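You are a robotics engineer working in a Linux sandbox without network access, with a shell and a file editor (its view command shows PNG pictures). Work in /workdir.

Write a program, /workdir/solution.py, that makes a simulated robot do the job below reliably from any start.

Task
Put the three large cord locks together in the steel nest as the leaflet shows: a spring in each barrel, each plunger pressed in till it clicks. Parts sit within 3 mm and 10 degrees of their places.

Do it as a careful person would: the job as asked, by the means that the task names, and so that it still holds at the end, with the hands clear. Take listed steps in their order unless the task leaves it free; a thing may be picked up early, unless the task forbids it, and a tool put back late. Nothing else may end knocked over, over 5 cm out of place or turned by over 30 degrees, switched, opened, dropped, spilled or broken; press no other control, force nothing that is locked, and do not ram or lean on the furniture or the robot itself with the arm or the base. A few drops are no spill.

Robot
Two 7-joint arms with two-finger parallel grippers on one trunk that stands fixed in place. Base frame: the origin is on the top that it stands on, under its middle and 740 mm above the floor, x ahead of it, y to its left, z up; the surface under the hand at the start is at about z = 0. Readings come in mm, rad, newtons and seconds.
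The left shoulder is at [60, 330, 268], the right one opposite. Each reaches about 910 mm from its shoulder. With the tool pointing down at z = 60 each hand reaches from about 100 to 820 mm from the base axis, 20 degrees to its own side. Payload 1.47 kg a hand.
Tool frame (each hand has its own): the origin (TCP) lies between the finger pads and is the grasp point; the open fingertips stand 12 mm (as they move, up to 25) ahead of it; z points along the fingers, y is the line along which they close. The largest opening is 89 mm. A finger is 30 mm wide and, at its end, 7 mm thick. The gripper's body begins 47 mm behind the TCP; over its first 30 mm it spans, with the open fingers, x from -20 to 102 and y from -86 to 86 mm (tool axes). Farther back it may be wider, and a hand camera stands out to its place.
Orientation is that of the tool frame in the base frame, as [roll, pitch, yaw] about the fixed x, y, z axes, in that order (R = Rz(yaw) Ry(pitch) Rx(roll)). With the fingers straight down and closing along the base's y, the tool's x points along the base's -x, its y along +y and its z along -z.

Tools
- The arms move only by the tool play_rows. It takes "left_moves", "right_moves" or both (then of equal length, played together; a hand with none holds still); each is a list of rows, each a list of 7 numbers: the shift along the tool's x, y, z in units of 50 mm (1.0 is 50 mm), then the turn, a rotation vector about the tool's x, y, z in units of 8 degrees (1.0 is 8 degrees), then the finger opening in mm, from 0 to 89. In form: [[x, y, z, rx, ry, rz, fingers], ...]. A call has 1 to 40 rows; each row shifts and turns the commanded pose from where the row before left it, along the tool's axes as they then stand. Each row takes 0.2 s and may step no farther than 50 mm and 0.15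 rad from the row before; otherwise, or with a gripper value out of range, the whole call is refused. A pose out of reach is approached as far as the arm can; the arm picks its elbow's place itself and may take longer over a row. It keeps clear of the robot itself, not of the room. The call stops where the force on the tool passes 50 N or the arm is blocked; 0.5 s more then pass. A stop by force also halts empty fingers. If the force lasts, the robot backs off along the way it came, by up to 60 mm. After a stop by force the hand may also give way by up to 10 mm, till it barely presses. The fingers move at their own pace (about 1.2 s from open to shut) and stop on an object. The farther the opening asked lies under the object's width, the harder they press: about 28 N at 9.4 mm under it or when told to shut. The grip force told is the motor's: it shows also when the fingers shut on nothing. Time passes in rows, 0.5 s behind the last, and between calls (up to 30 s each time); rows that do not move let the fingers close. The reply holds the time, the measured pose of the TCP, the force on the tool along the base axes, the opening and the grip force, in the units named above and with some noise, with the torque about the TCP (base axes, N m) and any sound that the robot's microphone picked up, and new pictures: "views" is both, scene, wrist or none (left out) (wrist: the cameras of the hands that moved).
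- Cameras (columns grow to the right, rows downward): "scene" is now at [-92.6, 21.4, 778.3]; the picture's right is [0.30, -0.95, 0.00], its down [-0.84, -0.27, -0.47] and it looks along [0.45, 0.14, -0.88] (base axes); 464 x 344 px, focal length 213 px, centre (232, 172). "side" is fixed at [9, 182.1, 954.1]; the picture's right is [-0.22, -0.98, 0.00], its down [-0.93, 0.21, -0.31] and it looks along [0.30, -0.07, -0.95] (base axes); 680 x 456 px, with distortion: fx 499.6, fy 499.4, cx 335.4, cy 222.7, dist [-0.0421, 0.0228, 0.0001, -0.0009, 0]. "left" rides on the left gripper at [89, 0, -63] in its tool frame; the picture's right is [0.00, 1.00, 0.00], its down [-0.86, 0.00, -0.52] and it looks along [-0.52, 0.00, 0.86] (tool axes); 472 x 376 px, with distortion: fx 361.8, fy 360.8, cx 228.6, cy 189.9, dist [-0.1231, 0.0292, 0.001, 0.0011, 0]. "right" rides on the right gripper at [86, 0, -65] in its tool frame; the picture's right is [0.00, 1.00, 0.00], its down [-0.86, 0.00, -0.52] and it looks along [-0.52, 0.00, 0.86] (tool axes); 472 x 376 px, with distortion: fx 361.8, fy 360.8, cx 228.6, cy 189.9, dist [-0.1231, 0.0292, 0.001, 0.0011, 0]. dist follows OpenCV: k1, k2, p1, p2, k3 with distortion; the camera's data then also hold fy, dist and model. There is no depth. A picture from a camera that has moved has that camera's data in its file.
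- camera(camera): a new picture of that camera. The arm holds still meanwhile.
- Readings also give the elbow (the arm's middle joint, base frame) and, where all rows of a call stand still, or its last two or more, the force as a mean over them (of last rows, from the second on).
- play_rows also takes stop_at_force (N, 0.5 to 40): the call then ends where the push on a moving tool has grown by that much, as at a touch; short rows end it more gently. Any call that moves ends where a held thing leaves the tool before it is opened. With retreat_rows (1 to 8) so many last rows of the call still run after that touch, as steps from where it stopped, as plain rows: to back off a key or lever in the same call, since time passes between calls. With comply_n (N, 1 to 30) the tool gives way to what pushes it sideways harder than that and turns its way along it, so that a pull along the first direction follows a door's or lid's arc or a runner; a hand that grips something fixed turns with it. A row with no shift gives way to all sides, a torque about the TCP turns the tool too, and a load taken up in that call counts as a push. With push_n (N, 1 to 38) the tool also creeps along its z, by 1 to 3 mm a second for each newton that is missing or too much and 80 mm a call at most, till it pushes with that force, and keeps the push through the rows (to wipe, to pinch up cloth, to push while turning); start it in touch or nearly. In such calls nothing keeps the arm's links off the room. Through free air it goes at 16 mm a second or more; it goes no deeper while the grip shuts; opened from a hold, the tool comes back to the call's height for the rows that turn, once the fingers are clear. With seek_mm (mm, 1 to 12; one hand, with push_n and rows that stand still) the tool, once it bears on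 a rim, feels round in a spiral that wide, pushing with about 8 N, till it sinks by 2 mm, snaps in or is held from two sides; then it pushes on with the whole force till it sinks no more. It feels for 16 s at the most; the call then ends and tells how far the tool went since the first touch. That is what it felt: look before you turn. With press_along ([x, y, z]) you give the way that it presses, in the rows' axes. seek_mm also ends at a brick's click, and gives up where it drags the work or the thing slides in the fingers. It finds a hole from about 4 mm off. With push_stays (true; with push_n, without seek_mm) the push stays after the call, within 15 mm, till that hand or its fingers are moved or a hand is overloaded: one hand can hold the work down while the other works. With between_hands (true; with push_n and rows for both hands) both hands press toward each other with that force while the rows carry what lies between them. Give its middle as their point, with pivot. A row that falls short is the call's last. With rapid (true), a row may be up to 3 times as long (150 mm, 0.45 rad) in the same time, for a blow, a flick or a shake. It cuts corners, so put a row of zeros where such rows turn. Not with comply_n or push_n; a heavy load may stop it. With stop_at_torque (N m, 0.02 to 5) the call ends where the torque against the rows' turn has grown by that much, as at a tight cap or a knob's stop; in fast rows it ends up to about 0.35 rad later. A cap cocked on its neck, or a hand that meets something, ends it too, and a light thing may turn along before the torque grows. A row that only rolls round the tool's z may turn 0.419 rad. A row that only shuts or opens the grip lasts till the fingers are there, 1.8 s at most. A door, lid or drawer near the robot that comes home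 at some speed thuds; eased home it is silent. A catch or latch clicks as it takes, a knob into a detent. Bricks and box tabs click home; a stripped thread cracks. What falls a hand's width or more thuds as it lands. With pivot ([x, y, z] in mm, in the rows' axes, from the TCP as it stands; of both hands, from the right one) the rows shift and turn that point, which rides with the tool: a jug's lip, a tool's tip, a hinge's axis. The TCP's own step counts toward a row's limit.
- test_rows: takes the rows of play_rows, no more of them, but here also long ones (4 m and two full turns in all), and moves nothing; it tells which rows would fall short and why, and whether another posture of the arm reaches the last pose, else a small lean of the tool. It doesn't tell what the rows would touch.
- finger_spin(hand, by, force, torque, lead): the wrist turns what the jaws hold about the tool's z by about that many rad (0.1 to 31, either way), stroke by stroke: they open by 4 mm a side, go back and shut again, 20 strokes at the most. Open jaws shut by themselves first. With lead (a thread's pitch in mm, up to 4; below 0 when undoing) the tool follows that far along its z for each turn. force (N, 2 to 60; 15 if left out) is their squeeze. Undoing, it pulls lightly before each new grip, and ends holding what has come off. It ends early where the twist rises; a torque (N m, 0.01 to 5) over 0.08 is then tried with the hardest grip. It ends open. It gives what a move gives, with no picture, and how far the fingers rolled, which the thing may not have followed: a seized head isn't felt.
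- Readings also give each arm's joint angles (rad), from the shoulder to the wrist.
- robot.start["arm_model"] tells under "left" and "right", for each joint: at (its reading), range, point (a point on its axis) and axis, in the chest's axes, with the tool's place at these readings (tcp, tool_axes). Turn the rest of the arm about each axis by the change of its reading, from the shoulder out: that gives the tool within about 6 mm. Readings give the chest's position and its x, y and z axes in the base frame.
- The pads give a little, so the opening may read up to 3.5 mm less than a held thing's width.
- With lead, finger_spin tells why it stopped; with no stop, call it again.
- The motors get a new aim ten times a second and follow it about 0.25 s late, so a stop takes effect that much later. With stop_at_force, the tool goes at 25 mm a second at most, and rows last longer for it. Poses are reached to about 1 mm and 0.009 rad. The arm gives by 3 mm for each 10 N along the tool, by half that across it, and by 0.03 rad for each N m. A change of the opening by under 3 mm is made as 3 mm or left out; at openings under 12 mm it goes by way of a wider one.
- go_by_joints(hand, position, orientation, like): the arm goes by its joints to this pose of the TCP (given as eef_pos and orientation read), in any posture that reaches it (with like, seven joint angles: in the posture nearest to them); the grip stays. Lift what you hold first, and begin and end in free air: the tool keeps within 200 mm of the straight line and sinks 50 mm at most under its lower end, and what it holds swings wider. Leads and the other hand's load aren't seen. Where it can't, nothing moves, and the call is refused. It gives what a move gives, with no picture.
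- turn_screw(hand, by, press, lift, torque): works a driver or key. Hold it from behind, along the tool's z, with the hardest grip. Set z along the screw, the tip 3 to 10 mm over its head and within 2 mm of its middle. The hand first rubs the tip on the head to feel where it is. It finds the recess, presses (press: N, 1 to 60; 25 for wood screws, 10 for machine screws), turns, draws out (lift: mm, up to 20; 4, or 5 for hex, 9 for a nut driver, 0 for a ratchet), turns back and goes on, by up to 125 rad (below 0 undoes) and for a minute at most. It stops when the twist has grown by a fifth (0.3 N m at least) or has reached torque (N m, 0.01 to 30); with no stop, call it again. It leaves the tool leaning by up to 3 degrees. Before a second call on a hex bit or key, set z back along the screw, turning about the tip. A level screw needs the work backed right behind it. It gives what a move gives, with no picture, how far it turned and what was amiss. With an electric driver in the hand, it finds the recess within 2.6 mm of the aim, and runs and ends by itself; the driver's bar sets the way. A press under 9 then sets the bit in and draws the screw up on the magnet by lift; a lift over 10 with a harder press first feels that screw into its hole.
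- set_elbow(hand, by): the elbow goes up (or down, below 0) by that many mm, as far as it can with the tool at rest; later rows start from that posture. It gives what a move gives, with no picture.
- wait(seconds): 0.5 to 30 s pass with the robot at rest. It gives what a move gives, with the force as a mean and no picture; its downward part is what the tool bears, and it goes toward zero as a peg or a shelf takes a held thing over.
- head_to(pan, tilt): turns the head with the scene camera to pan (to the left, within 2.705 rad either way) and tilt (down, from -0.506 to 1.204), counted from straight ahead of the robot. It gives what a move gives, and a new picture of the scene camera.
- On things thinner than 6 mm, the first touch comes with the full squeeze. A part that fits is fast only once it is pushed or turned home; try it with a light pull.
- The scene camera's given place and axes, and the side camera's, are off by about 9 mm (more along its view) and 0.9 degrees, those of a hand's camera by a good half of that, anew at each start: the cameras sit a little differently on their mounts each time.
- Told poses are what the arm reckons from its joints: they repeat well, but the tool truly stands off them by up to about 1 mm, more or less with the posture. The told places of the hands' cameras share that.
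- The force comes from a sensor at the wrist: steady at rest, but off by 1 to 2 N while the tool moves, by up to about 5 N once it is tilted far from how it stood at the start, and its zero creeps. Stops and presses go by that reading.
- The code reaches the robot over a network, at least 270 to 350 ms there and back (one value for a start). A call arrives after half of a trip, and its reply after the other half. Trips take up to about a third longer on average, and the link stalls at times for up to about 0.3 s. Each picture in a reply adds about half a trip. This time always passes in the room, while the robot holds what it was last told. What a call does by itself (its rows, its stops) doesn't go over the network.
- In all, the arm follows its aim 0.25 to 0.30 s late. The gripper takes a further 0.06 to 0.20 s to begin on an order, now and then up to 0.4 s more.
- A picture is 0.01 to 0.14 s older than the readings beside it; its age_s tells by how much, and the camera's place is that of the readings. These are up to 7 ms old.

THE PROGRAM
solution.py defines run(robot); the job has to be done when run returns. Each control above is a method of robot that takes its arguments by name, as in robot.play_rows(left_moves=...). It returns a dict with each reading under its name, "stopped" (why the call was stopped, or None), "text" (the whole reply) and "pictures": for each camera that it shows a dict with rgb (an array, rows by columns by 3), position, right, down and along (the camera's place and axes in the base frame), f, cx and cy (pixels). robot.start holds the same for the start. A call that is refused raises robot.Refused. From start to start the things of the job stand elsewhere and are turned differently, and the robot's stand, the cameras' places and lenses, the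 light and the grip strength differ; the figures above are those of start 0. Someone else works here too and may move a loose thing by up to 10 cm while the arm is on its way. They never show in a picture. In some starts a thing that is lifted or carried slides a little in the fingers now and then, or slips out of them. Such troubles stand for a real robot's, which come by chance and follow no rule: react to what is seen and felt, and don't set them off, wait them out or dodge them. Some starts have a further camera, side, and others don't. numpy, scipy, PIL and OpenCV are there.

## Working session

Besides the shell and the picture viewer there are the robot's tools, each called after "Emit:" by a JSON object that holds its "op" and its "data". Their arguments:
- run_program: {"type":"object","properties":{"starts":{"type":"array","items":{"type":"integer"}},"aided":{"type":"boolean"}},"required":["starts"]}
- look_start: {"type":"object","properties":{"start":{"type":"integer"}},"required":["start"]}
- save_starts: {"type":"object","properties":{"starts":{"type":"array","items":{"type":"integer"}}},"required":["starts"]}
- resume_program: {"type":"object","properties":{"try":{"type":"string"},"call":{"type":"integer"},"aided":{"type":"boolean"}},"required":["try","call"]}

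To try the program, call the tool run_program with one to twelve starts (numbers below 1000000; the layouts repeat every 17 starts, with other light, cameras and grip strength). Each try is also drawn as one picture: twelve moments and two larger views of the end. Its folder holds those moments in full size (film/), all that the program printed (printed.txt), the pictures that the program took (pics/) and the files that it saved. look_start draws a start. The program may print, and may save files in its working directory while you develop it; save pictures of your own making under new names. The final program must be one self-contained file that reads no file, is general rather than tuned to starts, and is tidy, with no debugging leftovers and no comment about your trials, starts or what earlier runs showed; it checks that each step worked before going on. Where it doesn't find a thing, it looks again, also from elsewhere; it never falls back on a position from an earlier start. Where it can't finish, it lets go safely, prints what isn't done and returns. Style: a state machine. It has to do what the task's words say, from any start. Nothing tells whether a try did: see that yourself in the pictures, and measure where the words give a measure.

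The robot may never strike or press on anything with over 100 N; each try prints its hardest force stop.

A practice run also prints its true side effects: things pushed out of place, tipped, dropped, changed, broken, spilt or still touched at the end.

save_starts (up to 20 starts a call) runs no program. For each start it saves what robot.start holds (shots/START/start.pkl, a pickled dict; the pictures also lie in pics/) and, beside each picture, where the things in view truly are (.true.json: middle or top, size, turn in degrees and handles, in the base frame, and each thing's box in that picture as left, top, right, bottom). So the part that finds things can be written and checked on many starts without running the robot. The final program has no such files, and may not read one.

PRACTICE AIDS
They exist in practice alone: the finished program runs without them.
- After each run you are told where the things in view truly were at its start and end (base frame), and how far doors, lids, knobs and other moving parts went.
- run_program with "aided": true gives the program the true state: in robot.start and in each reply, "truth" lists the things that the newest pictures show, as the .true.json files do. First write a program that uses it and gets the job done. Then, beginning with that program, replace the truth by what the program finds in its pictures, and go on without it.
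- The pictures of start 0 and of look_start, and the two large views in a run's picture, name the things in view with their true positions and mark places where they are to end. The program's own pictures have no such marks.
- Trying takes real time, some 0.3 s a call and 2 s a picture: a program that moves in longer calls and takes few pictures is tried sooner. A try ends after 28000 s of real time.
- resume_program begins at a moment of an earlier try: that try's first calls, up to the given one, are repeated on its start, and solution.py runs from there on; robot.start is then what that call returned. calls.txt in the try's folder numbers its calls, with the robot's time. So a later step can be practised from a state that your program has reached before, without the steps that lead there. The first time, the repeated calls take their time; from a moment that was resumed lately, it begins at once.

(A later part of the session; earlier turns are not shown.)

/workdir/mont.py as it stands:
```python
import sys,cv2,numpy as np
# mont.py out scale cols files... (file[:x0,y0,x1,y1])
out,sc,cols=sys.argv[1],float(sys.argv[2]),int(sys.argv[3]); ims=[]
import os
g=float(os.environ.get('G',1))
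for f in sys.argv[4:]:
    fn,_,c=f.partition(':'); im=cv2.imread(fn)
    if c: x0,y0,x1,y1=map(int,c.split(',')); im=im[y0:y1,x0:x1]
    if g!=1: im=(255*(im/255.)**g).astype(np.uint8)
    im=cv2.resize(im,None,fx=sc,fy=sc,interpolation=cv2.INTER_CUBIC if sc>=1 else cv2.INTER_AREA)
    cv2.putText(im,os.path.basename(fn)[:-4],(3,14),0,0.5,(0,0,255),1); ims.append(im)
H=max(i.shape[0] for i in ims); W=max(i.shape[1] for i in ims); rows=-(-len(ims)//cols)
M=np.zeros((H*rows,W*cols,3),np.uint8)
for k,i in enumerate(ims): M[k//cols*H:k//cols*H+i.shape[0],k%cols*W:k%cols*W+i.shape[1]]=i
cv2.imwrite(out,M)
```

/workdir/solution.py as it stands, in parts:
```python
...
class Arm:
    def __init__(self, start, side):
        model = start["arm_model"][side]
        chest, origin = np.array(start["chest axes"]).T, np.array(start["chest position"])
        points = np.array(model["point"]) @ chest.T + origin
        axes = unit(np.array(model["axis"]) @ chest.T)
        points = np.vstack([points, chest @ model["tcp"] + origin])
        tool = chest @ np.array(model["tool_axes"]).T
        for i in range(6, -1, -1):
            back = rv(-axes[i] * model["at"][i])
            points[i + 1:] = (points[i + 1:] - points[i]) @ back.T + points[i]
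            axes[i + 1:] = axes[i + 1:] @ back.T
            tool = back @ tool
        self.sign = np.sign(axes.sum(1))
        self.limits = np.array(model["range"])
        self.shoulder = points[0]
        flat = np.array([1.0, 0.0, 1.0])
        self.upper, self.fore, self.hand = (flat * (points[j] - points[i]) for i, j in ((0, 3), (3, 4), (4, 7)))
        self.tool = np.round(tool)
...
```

View /workdir/v/m.png

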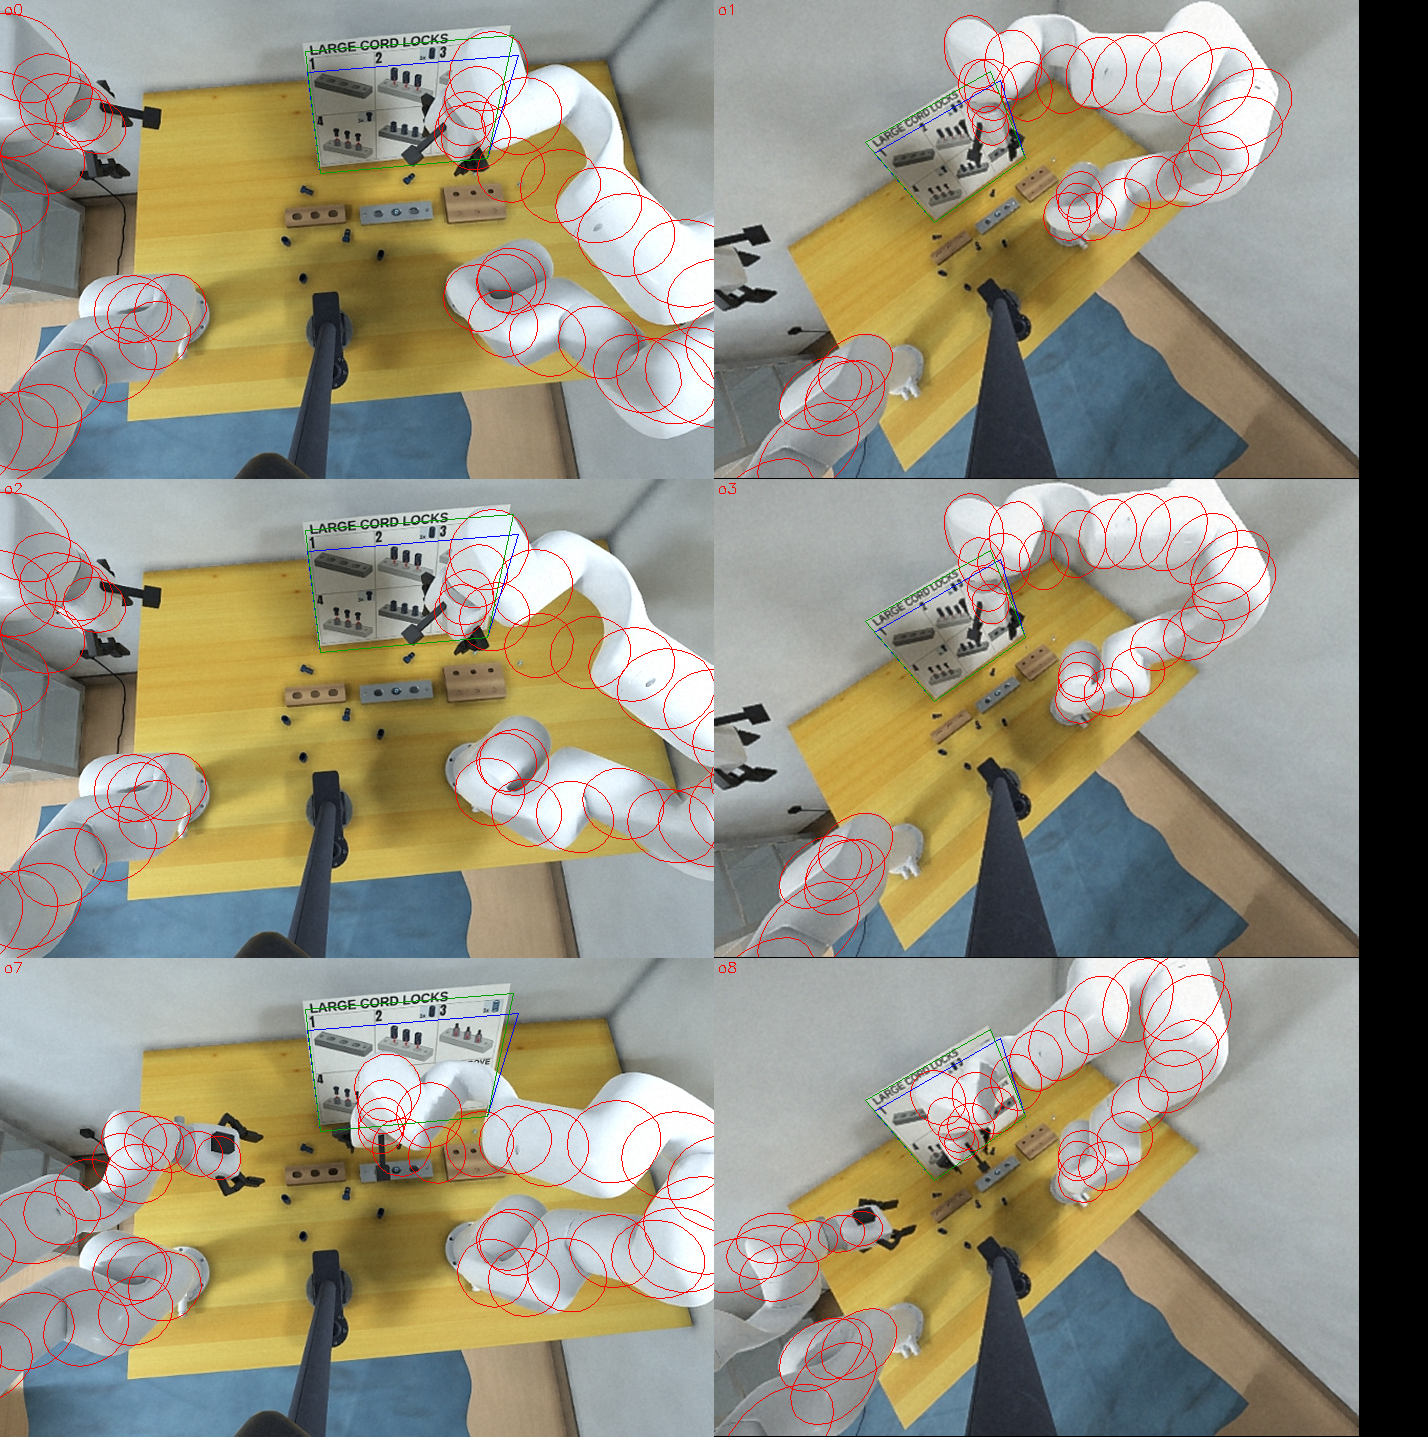

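```bash
cd /workdir; df -h . | tail -1
cat > src/00_head.py <<'E'
"""Assemble three cord locks in the steel nest: barrels, then springs, then plungers pressed till they click.

Lengths are in mm and angles in rad. Poses are 4 x 4 matrices in the robot's base frame unless named otherwise.
"""
import itertools
import math
from dataclasses import dataclass, field

import cv2
import numpy as np
from scipy.spatial.transform import Rotation

SIDES = ("left", "right")
UP = np.array([0.0, 0.0, 1.0])
rad = math.radians


class Setback(Exception):
    """A step did not work; the state machine looks again and retries."""


E
cat > src/10_geom.py <<'E'
# ---------------------------------------------------------------- geometry

def axis_turn(angle, i, j):
    m = np.zeros(np.shape(angle) + (3, 3))
    m[..., 3 - i - j, 3 - i - j] = 1
    m[..., i, i] = m[..., j, j] = np.cos(angle)
    m[..., j, i] = np.sin(angle)
    m[..., i, j] = -np.sin(angle)
    return m


def rot_x(angle):
    return axis_turn(angle, 1, 2)


def rot_y(angle):
    return axis_turn(angle, 2, 0)


def rot_z(angle):
    return axis_turn(angle, 0, 1)


def from_rotvec(vector):
    return cv2.Rodrigues(np.asarray(vector, float))[0]


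def to_rotvec(matrix):
    return Rotation.from_matrix(matrix).as_rotvec()


def wrap(angle):
    return (angle + np.pi) % (2 * np.pi) - np.pi


def norm(v):
    return np.linalg.norm(v, axis=-1)


def unit(v):
    return v / (norm(v)[..., None] + 1e-12)


def frame(turn=np.eye(3), place=(0, 0, 0)):
    pose = np.eye(4)
    pose[:3, :3], pose[:3, 3] = turn, place
    return pose


def shift(x=0.0, y=0.0, z=0.0):
    return frame(place=(x, y, z))


def planar(x, y, yaw, z=0.0):
    return frame(rot_z(yaw), (x, y, z))


def twist(six):
    """The pose given by a shift and a rotation vector."""
    return frame(from_rotvec(six[3:6]), six[:3])


def inv(pose):
    return frame(pose[:3, :3].T, -pose[:3, :3].T @ pose[:3, 3])


def apply(pose, points):
    return np.asarray(points, float) @ pose[:3, :3].T + pose[:3, 3]


def yaw_of(pose):
    return math.atan2(pose[1, 0], pose[0, 0])


def gap_between(a, b):
    """Distance and angle from one pose to another."""
    return norm(a[:3, 3] - b[:3, 3]), norm(to_rotvec(a[:3, :3].T @ b[:3, :3]))


def between(a, b, share):
    turn = a[:3, :3] @ from_rotvec(share * to_rotvec(a[:3, :3].T @ b[:3, :3]))
    return frame(turn, a[:3, 3] + share * (b[:3, 3] - a[:3, 3]))


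def tool_turn(yaw, pitch=0.0):
    """Fingers down. Yaw is the heading from the camera to the fingers; pitch raises the camera's side."""
    return rot_z(yaw) @ rot_y(pitch) @ np.diag([-1.0, 1.0, -1.0])


def oval(length, width, z, radius=None):
    """A level loop: a rectangle with round corners."""
    radius = min(length, width) / 2 if radius is None else radius
    t = np.linspace(0, np.pi / 2, 7)
    q = np.stack([length / 2 - radius + radius * np.cos(t), width / 2 - radius + radius * np.sin(t)], 1)
    return np.c_[np.vstack([q, q[::-1] * [-1, 1], -q, q[::-1] * [1, -1]]), np.full(28, float(z))]


def prism(*loops):
    return np.vstack([oval(*loop) for loop in loops])


def corners(xs, ys, zs):
    return np.array(list(itertools.product(xs, ys, zs)), float)


E
cat > src/20_arm.py <<'E'
# ---------------------------------------------------------------- the arms

# Spheres round the right arm's links: link, centre from the link's origin with all joints at zero, radius.
LINK_SPHERES = np.array([
    (0, 0, 15, 0, 56), (1, 0, 80, 0, 56), (1, 0, 80, 70, 52), (1, 0, 50, 130, 52), (1, 0, 0, 170, 50),
    (2, 0, 0, 230, 48), (2, 25, 0, 265, 48), (2, 52, -15, 293, 52), (3, 0, -80, 0, 56), (3, -35, -80, 45, 52),
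    (3, -70, -75, 90, 52), (3, -77, -30, 110, 48), (3, -77, 0, 150, 45), (4, 0, 0, -150, 44), (4, 0, -20, -105, 42),
    (4, 0, -58, -60, 38), (4, 0, -62, 0, 44), (5, 0, 0, 0, 48), (5, -40, 0, 0, 44), (5, -76, 0, 0, 52),
    (5, -76, 0, 60, 44)], float)
# Spheres round the gripper's body and its camera, in the tool frame.
PALM_SPHERES = np.array([
    (0, 0, -150, 42), (0, 14, -112, 41), (0, -14, -112, 41), (0, 28, -78, 30), (0, -28, -78, 30), (0, 0, -78, 30),
    (89, 0, -69, 23), (72, 0, -96, 14), (52, 0, -120, 16)], float)
FULL_OPENING = 89.0


def tip_reach(opening):
    """How far the fingertips stand ahead of the TCP; they swing on 55 mm links."""
    return math.sqrt(55 ** 2 - (opening / 2 - 9) ** 2) - 30.0


def finger_spheres(opening):
    tip, half = tip_reach(opening), opening / 2
    one = [(x, half + 3.5, tip - 3.5 - z, 3.5) for x in (-12.5, -6.25, 0, 6.25, 12.5) for z in (0, 8, 17, 26, 35)]
    one += [(0, half + 6.5, tip - z, 7.8) for z in (14.5, 26, 38)]
    one += [(0, half + 12, tip - 52, 18), (0, half + 27, tip - 68, 19), (0, half / 2 + 36, -68, 21)]
    return np.vstack([one, np.array(one) * [1, -1, 1, 1]])


def finger_solids(opening):
    """The pad, plate and rib of each finger as convex solids in the tool frame."""
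    tip, solids = tip_reach(opening), []
    for width, radius, inner, outer, back in ((29.2, 2.7, 0, 2.05, 1.2), (31.9, 3.85, 2.05, 6.9, 0),
                                              (15.6, 7.8, 6.9, 13.9, 6.8)):
        x, z, _ = oval(width, 100, 0, radius).T
        z = np.maximum(z + tip - back - 50, tip - 42)
        for side in (1, -1):
            solids.append(np.vstack([np.c_[x, np.full(28, side * (opening / 2 + y)), z] for y in (inner, outer)]))
    return solids


class Arm:
    """Kinematics of one arm: seven joints that turn about z and y in turn."""

    def __init__(self, start, side):
        model = start["arm_model"][side]
        chest, origin = np.array(start["chest axes"]).T, np.array(start["chest position"])
        points = np.vstack([model["point"], model["tcp"]]) @ chest.T + origin
        axes = unit(np.array(model["axis"]) @ chest.T)
        tool = chest @ np.array(model["tool_axes"]).T
        for i in reversed(range(7)):
            back = from_rotvec(-axes[i] * model["at"][i])
            points[i + 1:] = (points[i + 1:] - points[i]) @ back.T + points[i]
            axes[i + 1:] = axes[i + 1:] @ back.T
            tool = back @ tool
        self.sign = np.sign(axes.sum(1))
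        self.limits = np.array(model["range"])
        self.shoulder, self.tool = points[0], np.round(tool)
        self.upper, self.fore, self.hand = ((points[j] - points[i]) * [1, 0, 1] for i, j in ((0, 3), (3, 4), (4, 7)))
        self.sphere_link = LINK_SPHERES[:, 0].astype(int)
        self.sphere_place = LINK_SPHERES[:, 1:4] * [1, self.sign[0], 1]

    def links(self, q):
        """Turn and origin of each link; the last origin is the TCP."""
        turns, turn = [], np.eye(3)
        for i in range(7):
            turn = turn @ (rot_y if i % 2 else rot_z)(q[..., i] * self.sign[i])
            turns.append(turn)
        shoulder = np.broadcast_to(self.shoulder, q.shape[:-1] + (3,))
        elbow = shoulder + turns[2] @ self.upper
        wrist = elbow + turns[3] @ self.fore
        origins = [shoulder, shoulder, shoulder, elbow, wrist, wrist, wrist + turns[5] @ self.hand]
        return np.stack(turns, -3), np.stack(origins, -2)

    def pose(self, q):
        turns, origins = self.links(q)
        return frame(turns[6] @ self.tool, origins[6])

    def spheres(self, q, on_tool):
        """Centres and radii of the link spheres followed by those given in the tool frame."""
        turns, origins = self.links(q)
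        links = origins[..., self.sphere_link, :] + np.einsum(
            "...kij,kj->...ki", turns[..., self.sphere_link, :, :], self.sphere_place)
        tool = origins[..., 6:, :] + on_tool[:, :3] @ np.swapaxes(turns[..., 6, :, :] @ self.tool, -1, -2)
        return np.concatenate([links, tool], -2), np.r_[LINK_SPHERES[:, 4], on_tool[:, 3]]

    def room_to_limits(self, q):
        return np.minimum(q - self.limits[:, 0], self.limits[:, 1] - q)

    def postures(self, pose):
        """The joint angles that reach a pose, one set for each angle of the last joint, and their elbow swivels."""
        q7 = np.tile(np.arange(-2.8, 2.801, 0.02), 2)
        branch = np.repeat([1, -1], len(q7) // 2)
        link6 = pose[:3, :3] @ self.tool.T @ rot_z(-q7)
        reach = pose[:3, 3] - link6 @ self.hand - self.shoulder
        upper, fore = norm(self.upper), norm(self.fore)
        with np.errstate(invalid="ignore", divide="ignore"):
            q4 = np.arccos((norm(reach) ** 2 - upper ** 2 - fore ** 2) / (2 * upper * fore))
            q4 += math.atan2(*self.upper[::2]) - math.atan2(*self.fore[::2])
            along3 = unit(self.upper + rot_y(q4) @ self.fore)
            side3 = np.broadcast_to([0.0, 1.0, 0.0], along3.shape)
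            out3 = np.cross(along3, side3)
            along = unit(reach)
            side = unit(np.cross(UP, along))
            out = np.cross(along, side)
            axis5, axis6 = rot_y(q4)[:, :, 2], link6[:, :, 1]
            a, b = (out * axis6).sum(1), (side * axis6).sum(1)
            c = -(axis5 * along3).sum(1) * (along * axis6).sum(1) / (axis5 * out3).sum(1)
            swivel = wrap(np.arctan2(b, a) + branch * np.arccos(c / np.hypot(a, b)))
        out = np.cos(swivel)[:, None] * out + np.sin(swivel)[:, None] * side
        link3 = np.stack([along, out, np.cross(out, along)], -1) @ np.stack([along3, out3, side3], -2)
        wrist = np.swapaxes(link3 @ rot_y(q4), -1, -2) @ link6
        q = np.stack([np.arctan2(link3[:, 1, 2], link3[:, 0, 2]), np.arccos(np.clip(link3[:, 2, 2], -1, 1)),
                      np.arctan2(link3[:, 2, 1], -link3[:, 2, 0]), q4, np.arctan2(-wrist[:, 0, 1], wrist[:, 1, 1]),
                      np.arctan2(-wrist[:, 2, 0], wrist[:, 2, 2]), q7], 1)
        leaning_back = np.c_[wrap(q[:, 0] + np.pi), -q[:, 1], wrap(q[:, 2] + np.pi), q[:, 3:]]
        q, swivel = np.vstack([q, leaning_back]) * self.sign, np.tile(swivel, 2)
        good = (self.room_to_limits(q) > 0.08).all(1) & (np.abs(swivel) < 1.2)
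        return q[good], swivel[good]

    def awkwardness(self, q, swivel):
        near_limit = np.maximum(0.5 - self.room_to_limits(q), 0) * [1, 1, 1, 0.5, 1, 1, 1]
        stretched = np.maximum(0.95 - q[:, 3], 0)
        wrist_in_line = np.maximum(0.35 - np.abs(q[:, 5]), 0)
        return (1.5 * swivel ** 2 + 0.12 * q[:, 2] ** 2 + 0.1 * q[:, 4] ** 2 + 8 * (near_limit ** 2).sum(1)
                + 8 * stretched ** 2 + 8 * wrist_in_line ** 2 + 0.3 * (q[:, 5] < 0))

    def follow(self, q, goal):
        """The postures on a straight move with the least joint motion, or None if a joint runs out."""
        start = self.pose(q)
        distance, angle = gap_between(start, goal)
        steps, path = max(1, math.ceil(max(distance / 8, angle / 0.1))), [q]
        for step in range(1, steps + 1):
            aim = between(start, goal, step / steps)
            for _ in range(2):
                turns, origins = self.links(q)
                axes = np.array([turns[i, :, 1 if i % 2 else 2] * self.sign[i] for i in range(7)])
                jacobian = np.vstack([np.cross(axes, origins[6] - origins).T / 300, axes.T])
                miss = np.r_[(aim[:3, 3] - origins[6]) / 300, to_rotvec(aim[:3, :3] @ (turns[6] @ self.tool).T)]
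                q = q + jacobian.T @ np.linalg.solve(jacobian @ jacobian.T + 1e-4 * np.eye(6), miss)
            path.append(q)
        path = np.array(path)
        if norm(miss) > 0.01 or self.room_to_limits(path).min() < 0.04 or np.abs(np.diff(path, axis=0)).max() > 0.3:
            return None
        return path


E
cat > src/30_view.py <<'E'
# ---------------------------------------------------------------- pictures and outline fitting

# Weights on red, green and blue that make a thing brighter than what lies round it.
CUE_STEEL = (-0.5, 0.0, 1.0)
CUE_BLUE = (-0.7, -0.3, 0.6)
CUE_DARK = (-0.5, -0.5, 0.0)


class View:
    """One picture with its lens. `told` is the camera's given pose and `pose` the corrected one."""

    def __init__(self, picture, hand=None):
        self.rgb = np.asarray(picture["rgb"], np.float32)
        axes = np.array([picture["right"], picture["down"], picture["along"]], float).T
        self.told = frame(Rotation.from_matrix(axes).as_matrix(), picture["position"])
        self.focal = np.array([picture["f"], picture.get("fy", picture["f"])], float)
        self.centre = np.array([picture["cx"], picture["cy"]], float)
        self.distortion = np.array(picture.get("dist", np.zeros(5)), float)
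        self.size = np.array(self.rgb.shape[1::-1])
        self.hand = hand
        self.opening = hand.opening if hand else None
        self.robot_spheres = np.zeros((0, 4))

    @property
    def pose(self):
        return self.told @ self.hand.correction if self.hand else self.told

    @property
    def tool(self):
        return self.told @ inv(self.hand.mount)

    def pixels(self, seen):
        """Pixels of points given in the camera's frame."""
        x, y = seen[..., 0] / seen[..., 2], seen[..., 1] / seen[..., 2]
        k1, k2, p1, p2, k3 = self.distortion
        r = x * x + y * y
        gain = 1 + r * (k1 + r * (k2 + r * k3))
        bent = [x * gain + 2 * p1 * x * y + p2 * (r + 2 * x * x), y * gain + p1 * (r + 2 * y * y) + 2 * p2 * x * y]
        return np.stack(bent, -1) * self.focal + self.centre

    def project(self, points):
        """Pixels of points in the base frame; those far out of view land at (-100, -100)."""
        seen = apply(inv(self.pose), points)
        ahead = seen[..., 2:] > np.maximum(norm(seen[..., :2])[..., None] / 1.8, 5)
        return np.where(ahead, self.pixels(np.where(ahead, seen, 1.0)), -100.0)

    def shows(self, points, border=5):
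        uv = self.project(points)
        return ((uv > border) & (uv < self.size - 1 - border)).all(-1)

    def on_level(self, uv, z):
        """Where the rays through these pixels meet the level z."""
        uv = np.asarray(uv, float)
        ray = np.concatenate([(uv - self.centre) / self.focal, np.ones_like(uv[..., :1])], -1)
        for _ in range(8):
            ray[..., :2] += (uv - self.pixels(ray)) / self.focal
        ray, eye = ray @ self.pose[:3, :3].T, self.pose[:3, 3]
        return eye + ray * (z - eye[2]) / np.minimum(ray[..., 2:], -0.02)

    def sample(self, image, points, outside=0.0):
        uv = self.project(points).astype(np.float32)
        flat = uv if uv.ndim == 3 else uv.reshape(1, -1, 2)
        values = cv2.remap(image.astype(np.float32), flat, None, cv2.INTER_LINEAR, borderValue=outside)
        return values.reshape(uv.shape[:-1] + image.shape[2:])

    def mask(self, solids, grow=0):
        """The pixels that convex solids in the base frame cover."""
        mask = np.zeros(self.rgb.shape[:2], np.uint8)
        for solid in solids:
            seen = apply(inv(self.pose), solid)
            if seen[:, 2].max() < 10:
                continue
            seen[:, 2] = np.maximum(seen[:, 2], 10)
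            polygon = hull_of(seen)[1] / HULL_SCALE
            t = np.linspace(0, 1, 12, endpoint=False)[:, None]
            rim = (polygon[:, None] * (1 - t) + np.roll(polygon, -1, 0)[:, None] * t).reshape(-1, 2)
            rim = rim / np.maximum(norm(rim)[:, None] / 1.8, 1)
            cv2.fillPoly(mask, [np.round(self.pixels(np.c_[rim, np.ones(len(rim))]) * 8).astype(np.int32)], 1, shift=3)
        if grow:
            mask = cv2.dilate(mask, cv2.getStructuringElement(cv2.MORPH_ELLIPSE, (2 * grow + 1,) * 2))
        return mask > 0

    def finger_solids(self):
        """What of its own gripper a hand's camera sees, in the base frame."""
        if not self.hand:
            return []
        half, tip = self.opening / 2, tip_reach(self.opening)
        roots = [corners((-17, 19), (s * half, s * (half + 45)), (tip - 38, tip - 60)) for s in (1, -1)]
        return [apply(self.tool, solid) for solid in finger_solids(self.opening) + roots]

    def blueness(self):
        """Log of blue over red: far below zero for wood, near zero for steel and paper, above for the plastic."""
        soft = cv2.GaussianBlur(self.rgb, (0, 0), 0.7)
        return np.log((soft[..., 2] + 8) / (soft[..., 0] + 8))


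HULL_SCALE = 360.0


def hull_of(seen):
    """Indices and undistorted picture places of the corners of a solid's outline."""
    flat = (seen[:, :2] / seen[:, 2:] * HULL_SCALE).astype(np.float32)
    order = cv2.convexHull(flat, returnPoints=False).ravel()
    return order, flat[order]


def depth_inside(polygon, points):
    edge = unit(np.roll(polygon, -1, 0) - polygon)
    return ((points[:, None] - polygon) * edge[:, ::-1] * [-1, 1]).sum(2).min(1)


def outline(view, solids, blockers):
    """Marks along the visible outline of convex solids: two corner indices, the share between, pixel and normal."""
    hulls = [hull_of(solid) for solid in solids]
    covers = [hull_of(solid)[1] for solid in blockers if solid[:, 2].min() > 5]
    marks, first = [], 0
    for k, (order, polygon) in enumerate(hulls):
        run = np.r_[0, np.cumsum(norm(np.roll(polygon, -1, 0) - polygon))]
        count = int(np.clip(run[-1] / 2.5, 12, 400))
        at = (np.arange(count) + 0.5) * run[-1] / count
        edge = np.searchsorted(run, at) - 1
        i, j = order[edge], order[(edge + 1) % len(order)]
        a, b = solids[k][i], solids[k][j]
        share = (at - run[edge]) / (run[edge + 1] - run[edge])
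        share = (share * a[:, 2] / (share * a[:, 2] + (1 - share) * b[:, 2]))[:, None]
        seen = a + share * (b - a)
        flat, uv = seen[:, :2] / seen[:, 2:] * HULL_SCALE, view.pixels(seen)
        normal = unit(view.pixels(seen + 0.01 * (b - a)) - uv)[:, ::-1] * [1, -1]
        keep = ((uv > 4) & (uv < view.size - 5)).all(1) & (norm(flat) < 1.2 * HULL_SCALE)
        for other, (_, polygon) in enumerate(hulls):
            if other != k:
                keep &= depth_inside(polygon, flat) < -1.5
        for polygon in covers:
            keep &= depth_inside(polygon, flat) < -3
        marks.append([v[keep] for v in (i + first, j + first, share, uv, normal)])
        first += len(solids[k])
    return [np.concatenate(v) for v in zip(*marks)]


def find_edges(cue, uv, normal, reach):
    """For each mark, how far out along its normal the cue drops, and by how much."""
    t = np.arange(-reach - 2.0, reach + 2.01, 0.5)
    line, side = uv[:, None] + t[:, None] * normal[:, None], (normal[:, ::-1] * [1, -1])[:, None]
    profile = np.mean([cv2.remap(cue, (line + s * side).astype(np.float32), None, cv2.INTER_CUBIC,
                                 borderMode=cv2.BORDER_REPLICATE) for s in (-1, 0, 1)], 0)
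    drop, t = (profile[:, :-4] + profile[:, 1:-3] - profile[:, 3:-1] - profile[:, 4:]) / 2, t[2:-2]
    inner = drop[:, 1:-1]
    peaks = inner * ((inner >= drop[:, :-2]) & (inner >= drop[:, 2:]) & (inner > 0))
    best, rows = np.argmax(peaks * np.exp(-(t[1:-1] / reach) ** 2), 1), np.arange(len(uv))
    before, peak, after = (drop[rows, best + k] for k in range(3))
    fine = np.clip(0.5 * (after - before) / np.maximum(2 * peak - before - after, 1e-6), -1, 1)
    return t[best + 1] + 0.5 * fine, peaks[rows, best]


class Sight:
    """An outline to look for: `solids` and `blockers` map the fit's parameters to solids in the camera's frame."""

    def __init__(self, view, cue, solids, blockers=lambda x: (), weight=1.0, contrast=8.0):
        self.view, self.solids, self.blockers = view, solids, blockers
        self.cue, self.weight, self.contrast = view.rgb @ np.float32(cue), weight, contrast
        self.marks = self.hits = 0

    @property
    def match(self):
        return self.hits / max(self.marks, 1)


def fit(sights, guess, spread, reaches):
    """The parameters that lay the outlines on the pictures' edges, with `spread` as the guess's uncertainty."""
    guess, spread = np.array(guess, float), np.array(spread, float)
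    x, nudges = guess.copy(), np.diag(np.minimum(spread / 100, 1e-3))
    for reach in reaches:
        found = []
        for sight in sights:
            i, j, share, uv, normal = outline(sight.view, sight.solids(x), sight.blockers(x))
            sight.marks, sight.hits = len(uv), 0
            if len(uv):
                offset, drop = find_edges(sight.cue, uv, normal, reach)
                trust = sight.weight * np.clip(drop / sight.contrast - 0.5, 0, 1)
                sight.hits = int(((np.abs(offset) < 1) & (trust > 0)).sum())
                found.append((sight, i, j, share, uv + offset[:, None] * normal, normal, trust))
        if not found:
            break

        def misses(x):
            each = []
            for sight, i, j, share, uv, normal, _ in found:
                v = np.vstack(sight.solids(x))
                each.append(((sight.view.pixels(v[i] + share * (v[j] - v[i])) - uv) * normal).sum(1))
            return np.concatenate(each)

        miss, trust = misses(x), np.concatenate([f[-1] for f in found])
        jacobian = np.stack([(misses(x + nudge) - miss) / nudge.sum() for nudge in nudges], 1)
        step = np.zeros(len(x))
        for scale in np.geomspace(reach, max(0.6, reach / 5), 6):
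            weight = trust / (1 + ((miss + jacobian @ step) / scale) ** 2) ** 2
            step = -np.linalg.solve(jacobian.T @ (weight[:, None] * jacobian) + np.diag(spread ** -2),
                                    jacobian.T @ (weight * miss) + (x - guess) / spread ** 2)
        x = x + step
    return x


E
cat > build.sh <<'E'
#!/bin/bash
# build.sh [extra files]: concatenates src/NN_*.py (+ extras) into solution.py
cd /workdir; cat src/[0-9][0-9]_*.py "$@" > solution.py; cat src/[0-9][0-9]_*.py > core.py
E
chmod +x build.sh; ./build.sh
cat > ov2.py <<'E'
from core import *
import pickle
L=pickle.load(open('runs/005_start1/log.pkl','rb')); st=pickle.load(open('shots/1/start.pkl','rb'))
A={h:Arm(st,h) for h in SIDES}
TR=np.array([(0,0,30,55),(10,0,100,50),(0,0,180,45),(0,0,260,45)])
for kk,box in ((0,(330,0,680,330)),(4,(330,20,680,350)),(7,(50,80,400,410)),(11,(60,200,410,376))):
    t,c,r,l=L[kk]; v=View(r['pictures'][c]); sc=2
    im=cv2.resize((255*(v.rgb/255)**0.8).astype(np.uint8)[...,::-1],None,fx=sc,fy=sc,interpolation=cv2.INTER_CUBIC)
    for h in A:
        if c==h: continue
        fs=finger_spheres(l[h+'_gripper_width'])
        C,R=A[h].spheres(np.array(l[h+'_joint angles']),np.vstack([PALM_SPHERES,fs[fs[:,3]>5]]))
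        for p,r_ in list(zip(C,R))+[(s[:3],s[3]) for s in TR]:
            pc=apply(inv(v.pose),p)
            if pc[2]<60: continue
            d=unit(pc); a=unit(np.cross(d,[0,1,0])); b=np.cross(d,a); tt=np.linspace(0,6.283,24)[:,None]
            q=pc+r_*(np.cos(tt)*a+np.sin(tt)*b)
            if (np.abs(q[:,:2]/q[:,2:])<1.5).all(): cv2.polylines(im,[(v.pixels(q)*sc).astype(np.int32)],True,(0,0,255),1)
    cv2.imwrite(f'v/t/o{kk}.png',im[box[1]*sc:box[3]*sc,box[0]*sc:box[2]*sc])
E
python3 ov2.py; python3 mont.py v/m.png 0.9 2 v/t/o{0,4,7,11}.png
```

```text
/dev/vda        252G  1.8G   80G   3% /
```

View /workdir/v/m.png

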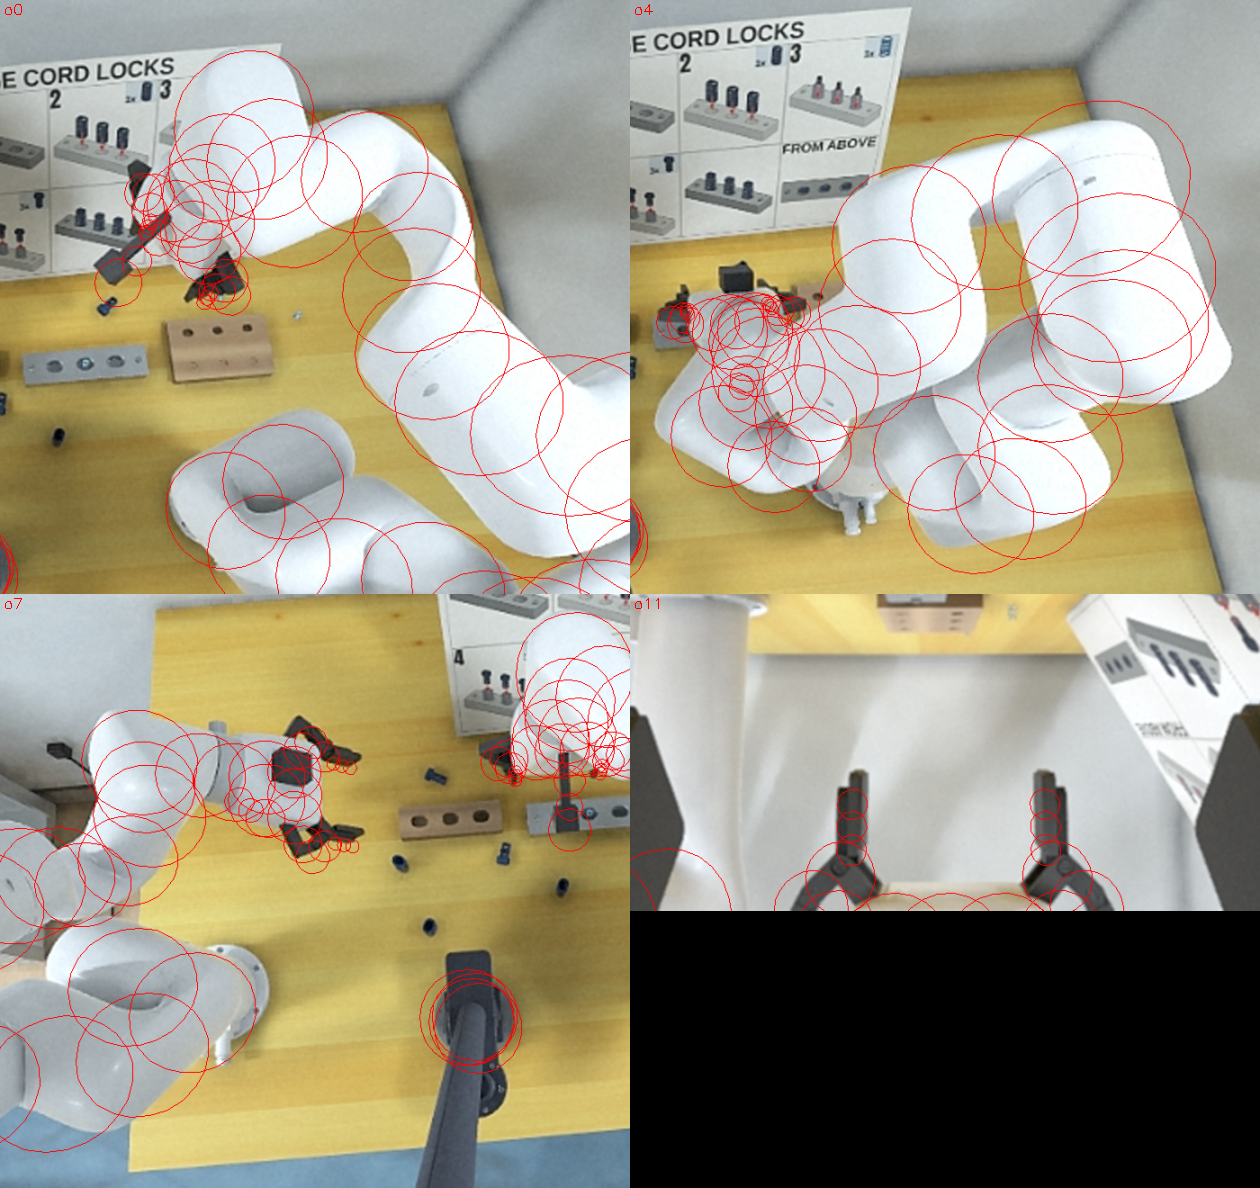

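Emit:
{"op": "save_starts", "data": {"starts": [17,18,19,20,21,22,23,24,25,26,27,28,29,30,31,32,33,34,35,36]}}

```text
shots/17: start.pkl, pics/000_scene.true.json, pics/000_right.true.json, pics/000_left.true.json, pics/000_side.true.json
shots/18: start.pkl, pics/000_scene.true.json, pics/000_right.true.json, pics/000_left.true.json, pics/000_side.true.json
shots/19: start.pkl, pics/000_scene.true.json, pics/000_right.true.json, pics/000_left.true.json, pics/000_side.true.json
shots/20: start.pkl, pics/000_scene.true.json, pics/000_right.true.json, pics/000_left.true.json, pics/000_side.true.json
shots/21: start.pkl, pics/000_scene.true.json, pics/000_right.true.json, pics/000_left.true.json, pics/000_side.true.json
shots/22: start.pkl, pics/000_scene.true.json, pics/000_right.true.json, pics/000_left.true.json, pics/000_side.true.json
shots/23: start.pkl, pics/000_scene.true.json, pics/000_right.true.json, pics/000_left.true.json, pics/000_side.true.json
shots/24: start.pkl, pics/000_scene.true.json, pics/000_right.true.json, pics/000_left.true.json, pics/000_side.true.json
shots/25: start.pkl, pics/000_scene.true.json, pics/000_right.true.json, pics/000_left.true.json, pics/000_side.true.json
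shots/26: start.pkl, pics/000_scene.true.json, pics/000_right.true.json, pics/000_left.true.json, pics/000_side.true.json
shots/27: start.pkl, pics/000_scene.true.json, pics/000_right.true.json, pics/000_left.true.json, pics/000_side.true.json
shots/28: start.pkl, pics/000_scene.true.json, pics/000_right.true.json, pics/000_left.true.json, pics/000_side.true.json
shots/29: start.pkl, pics/000_scene.true.json, pics/000_right.true.json, pics/000_left.true.json, pics/000_side.true.json
shots/30: start.pkl, pics/000_scene.true.json, pics/000_right.true.json, pics/000_left.true.json, pics/000_side.true.json
shots/31: start.pkl, pics/000_scene.true.json, pics/000_right.true.json, pics/000_left.true.json, pics/000_side.true.json
shots/32: start.pkl, pics/000_scene.true.json, pics/000_right.true.json, pics/000_left.true.json, pics/000_side.true.json
shots/33: start.pkl, pics/000_scene.true.json, pics/000_right.true.json, pics/000_left.true.json, pics/000_side.true.json
shots/34: start.pkl, pics/000_scene.true.json, pics/000_right.true.json, pics/000_left.true.json, pics/000_side.true.json
shots/35: start.pkl, pics/000_scene.true.json, pics/000_right.true.json, pics/000_left.true.json, pics/000_side.true.json
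shots/36: start.pkl, pics/000_scene.true.json, pics/000_right.true.json, pics/000_left.true.json, pics/000_side.true.json
```

```bash
cd /workdir && ls && cat build.sh && cat src/00_head.py src/10_geom.py
```

```text
build.sh
cal1.pkl
cal1.py
cal2.pkl
cal2.py
cal3.py
core.py
crop.py
kin0.py
mont.py
ortho.py
ov.py
ov2.py
pics
runs
shots
solution.py
src
start0
summ.py
v
#!/bin/bash
# build.sh [extra files]: concatenates src/NN_*.py (+ extras) into solution.py
cd /workdir; cat src/[0-9][0-9]_*.py "$@" > solution.py; cat src/[0-9][0-9]_*.py > core.py
"""Assemble three cord locks in the steel nest: barrels, then springs, then plungers pressed till they click.

Lengths are in mm and angles in rad. Poses are 4 x 4 matrices in the robot's base frame unless named otherwise.
"""
import itertools
import math
from dataclasses import dataclass, field

import cv2
import numpy as np
from scipy.spatial.transform import Rotation

SIDES = ("left", "right")
UP = np.array([0.0, 0.0, 1.0])
rad = math.radians


class Setback(Exception):
    """A step did not work; the state machine looks again and retries."""


# ---------------------------------------------------------------- geometry

def axis_turn(angle, i, j):
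    m = np.zeros(np.shape(angle) + (3, 3))
    m[..., 3 - i - j, 3 - i - j] = 1
    m[..., i, i] = m[..., j, j] = np.cos(angle)
    m[..., j, i] = np.sin(angle)
    m[..., i, j] = -np.sin(angle)
    return m


def rot_x(angle):
    return axis_turn(angle, 1, 2)


def rot_y(angle):
    return axis_turn(angle, 2, 0)


def rot_z(angle):
    return axis_turn(angle, 0, 1)


def from_rotvec(vector):
    return cv2.Rodrigues(np.asarray(vector, float))[0]


def to_rotvec(matrix):
    return Rotation.from_matrix(matrix).as_rotvec()


def wrap(angle):
    return (angle + np.pi) % (2 * np.pi) - np.pi


def norm(v):
    return np.linalg.norm(v, axis=-1)


def unit(v):
    return v / (norm(v)[..., None] + 1e-12)


def frame(turn=np.eye(3), place=(0, 0, 0)):
    pose = np.eye(4)
    pose[:3, :3], pose[:3, 3] = turn, place
    return pose


def shift(x=0.0, y=0.0, z=0.0):
    return frame(place=(x, y, z))


def planar(x, y, yaw, z=0.0):
    return frame(rot_z(yaw), (x, y, z))


def twist(six):
    """The pose given by a shift and a rotation vector."""
    return frame(from_rotvec(six[3:6]), six[:3])


def inv(pose):
    return frame(pose[:3, :3].T, -pose[:3, :3].T @ pose[:3, 3])


def apply(pose, points):
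    return np.asarray(points, float) @ pose[:3, :3].T + pose[:3, 3]


def yaw_of(pose):
    return math.atan2(pose[1, 0], pose[0, 0])


def gap_between(a, b):
    """Distance and angle from one pose to another."""
    return norm(a[:3, 3] - b[:3, 3]), norm(to_rotvec(a[:3, :3].T @ b[:3, :3]))


def between(a, b, share):
    turn = a[:3, :3] @ from_rotvec(share * to_rotvec(a[:3, :3].T @ b[:3, :3]))
    return frame(turn, a[:3, 3] + share * (b[:3, 3] - a[:3, 3]))


def tool_turn(yaw, pitch=0.0):
    """Fingers down. Yaw is the heading from the camera to the fingers; pitch raises the camera's side."""
    return rot_z(yaw) @ rot_y(pitch) @ np.diag([-1.0, 1.0, -1.0])


def oval(length, width, z, radius=None):
    """A level loop: a rectangle with round corners."""
    radius = min(length, width) / 2 if radius is None else radius
    t = np.linspace(0, np.pi / 2, 7)
    q = np.stack([length / 2 - radius + radius * np.cos(t), width / 2 - radius + radius * np.sin(t)], 1)
    return np.c_[np.vstack([q, q[::-1] * [-1, 1], -q, q[::-1] * [1, -1]]), np.full(28, float(z))]


def prism(*loops):
    return np.vstack([oval(*loop) for loop in loops])


def corners(xs, ys, zs):
    return np.array(list(itertools.product(xs, ys, zs)), float)
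```

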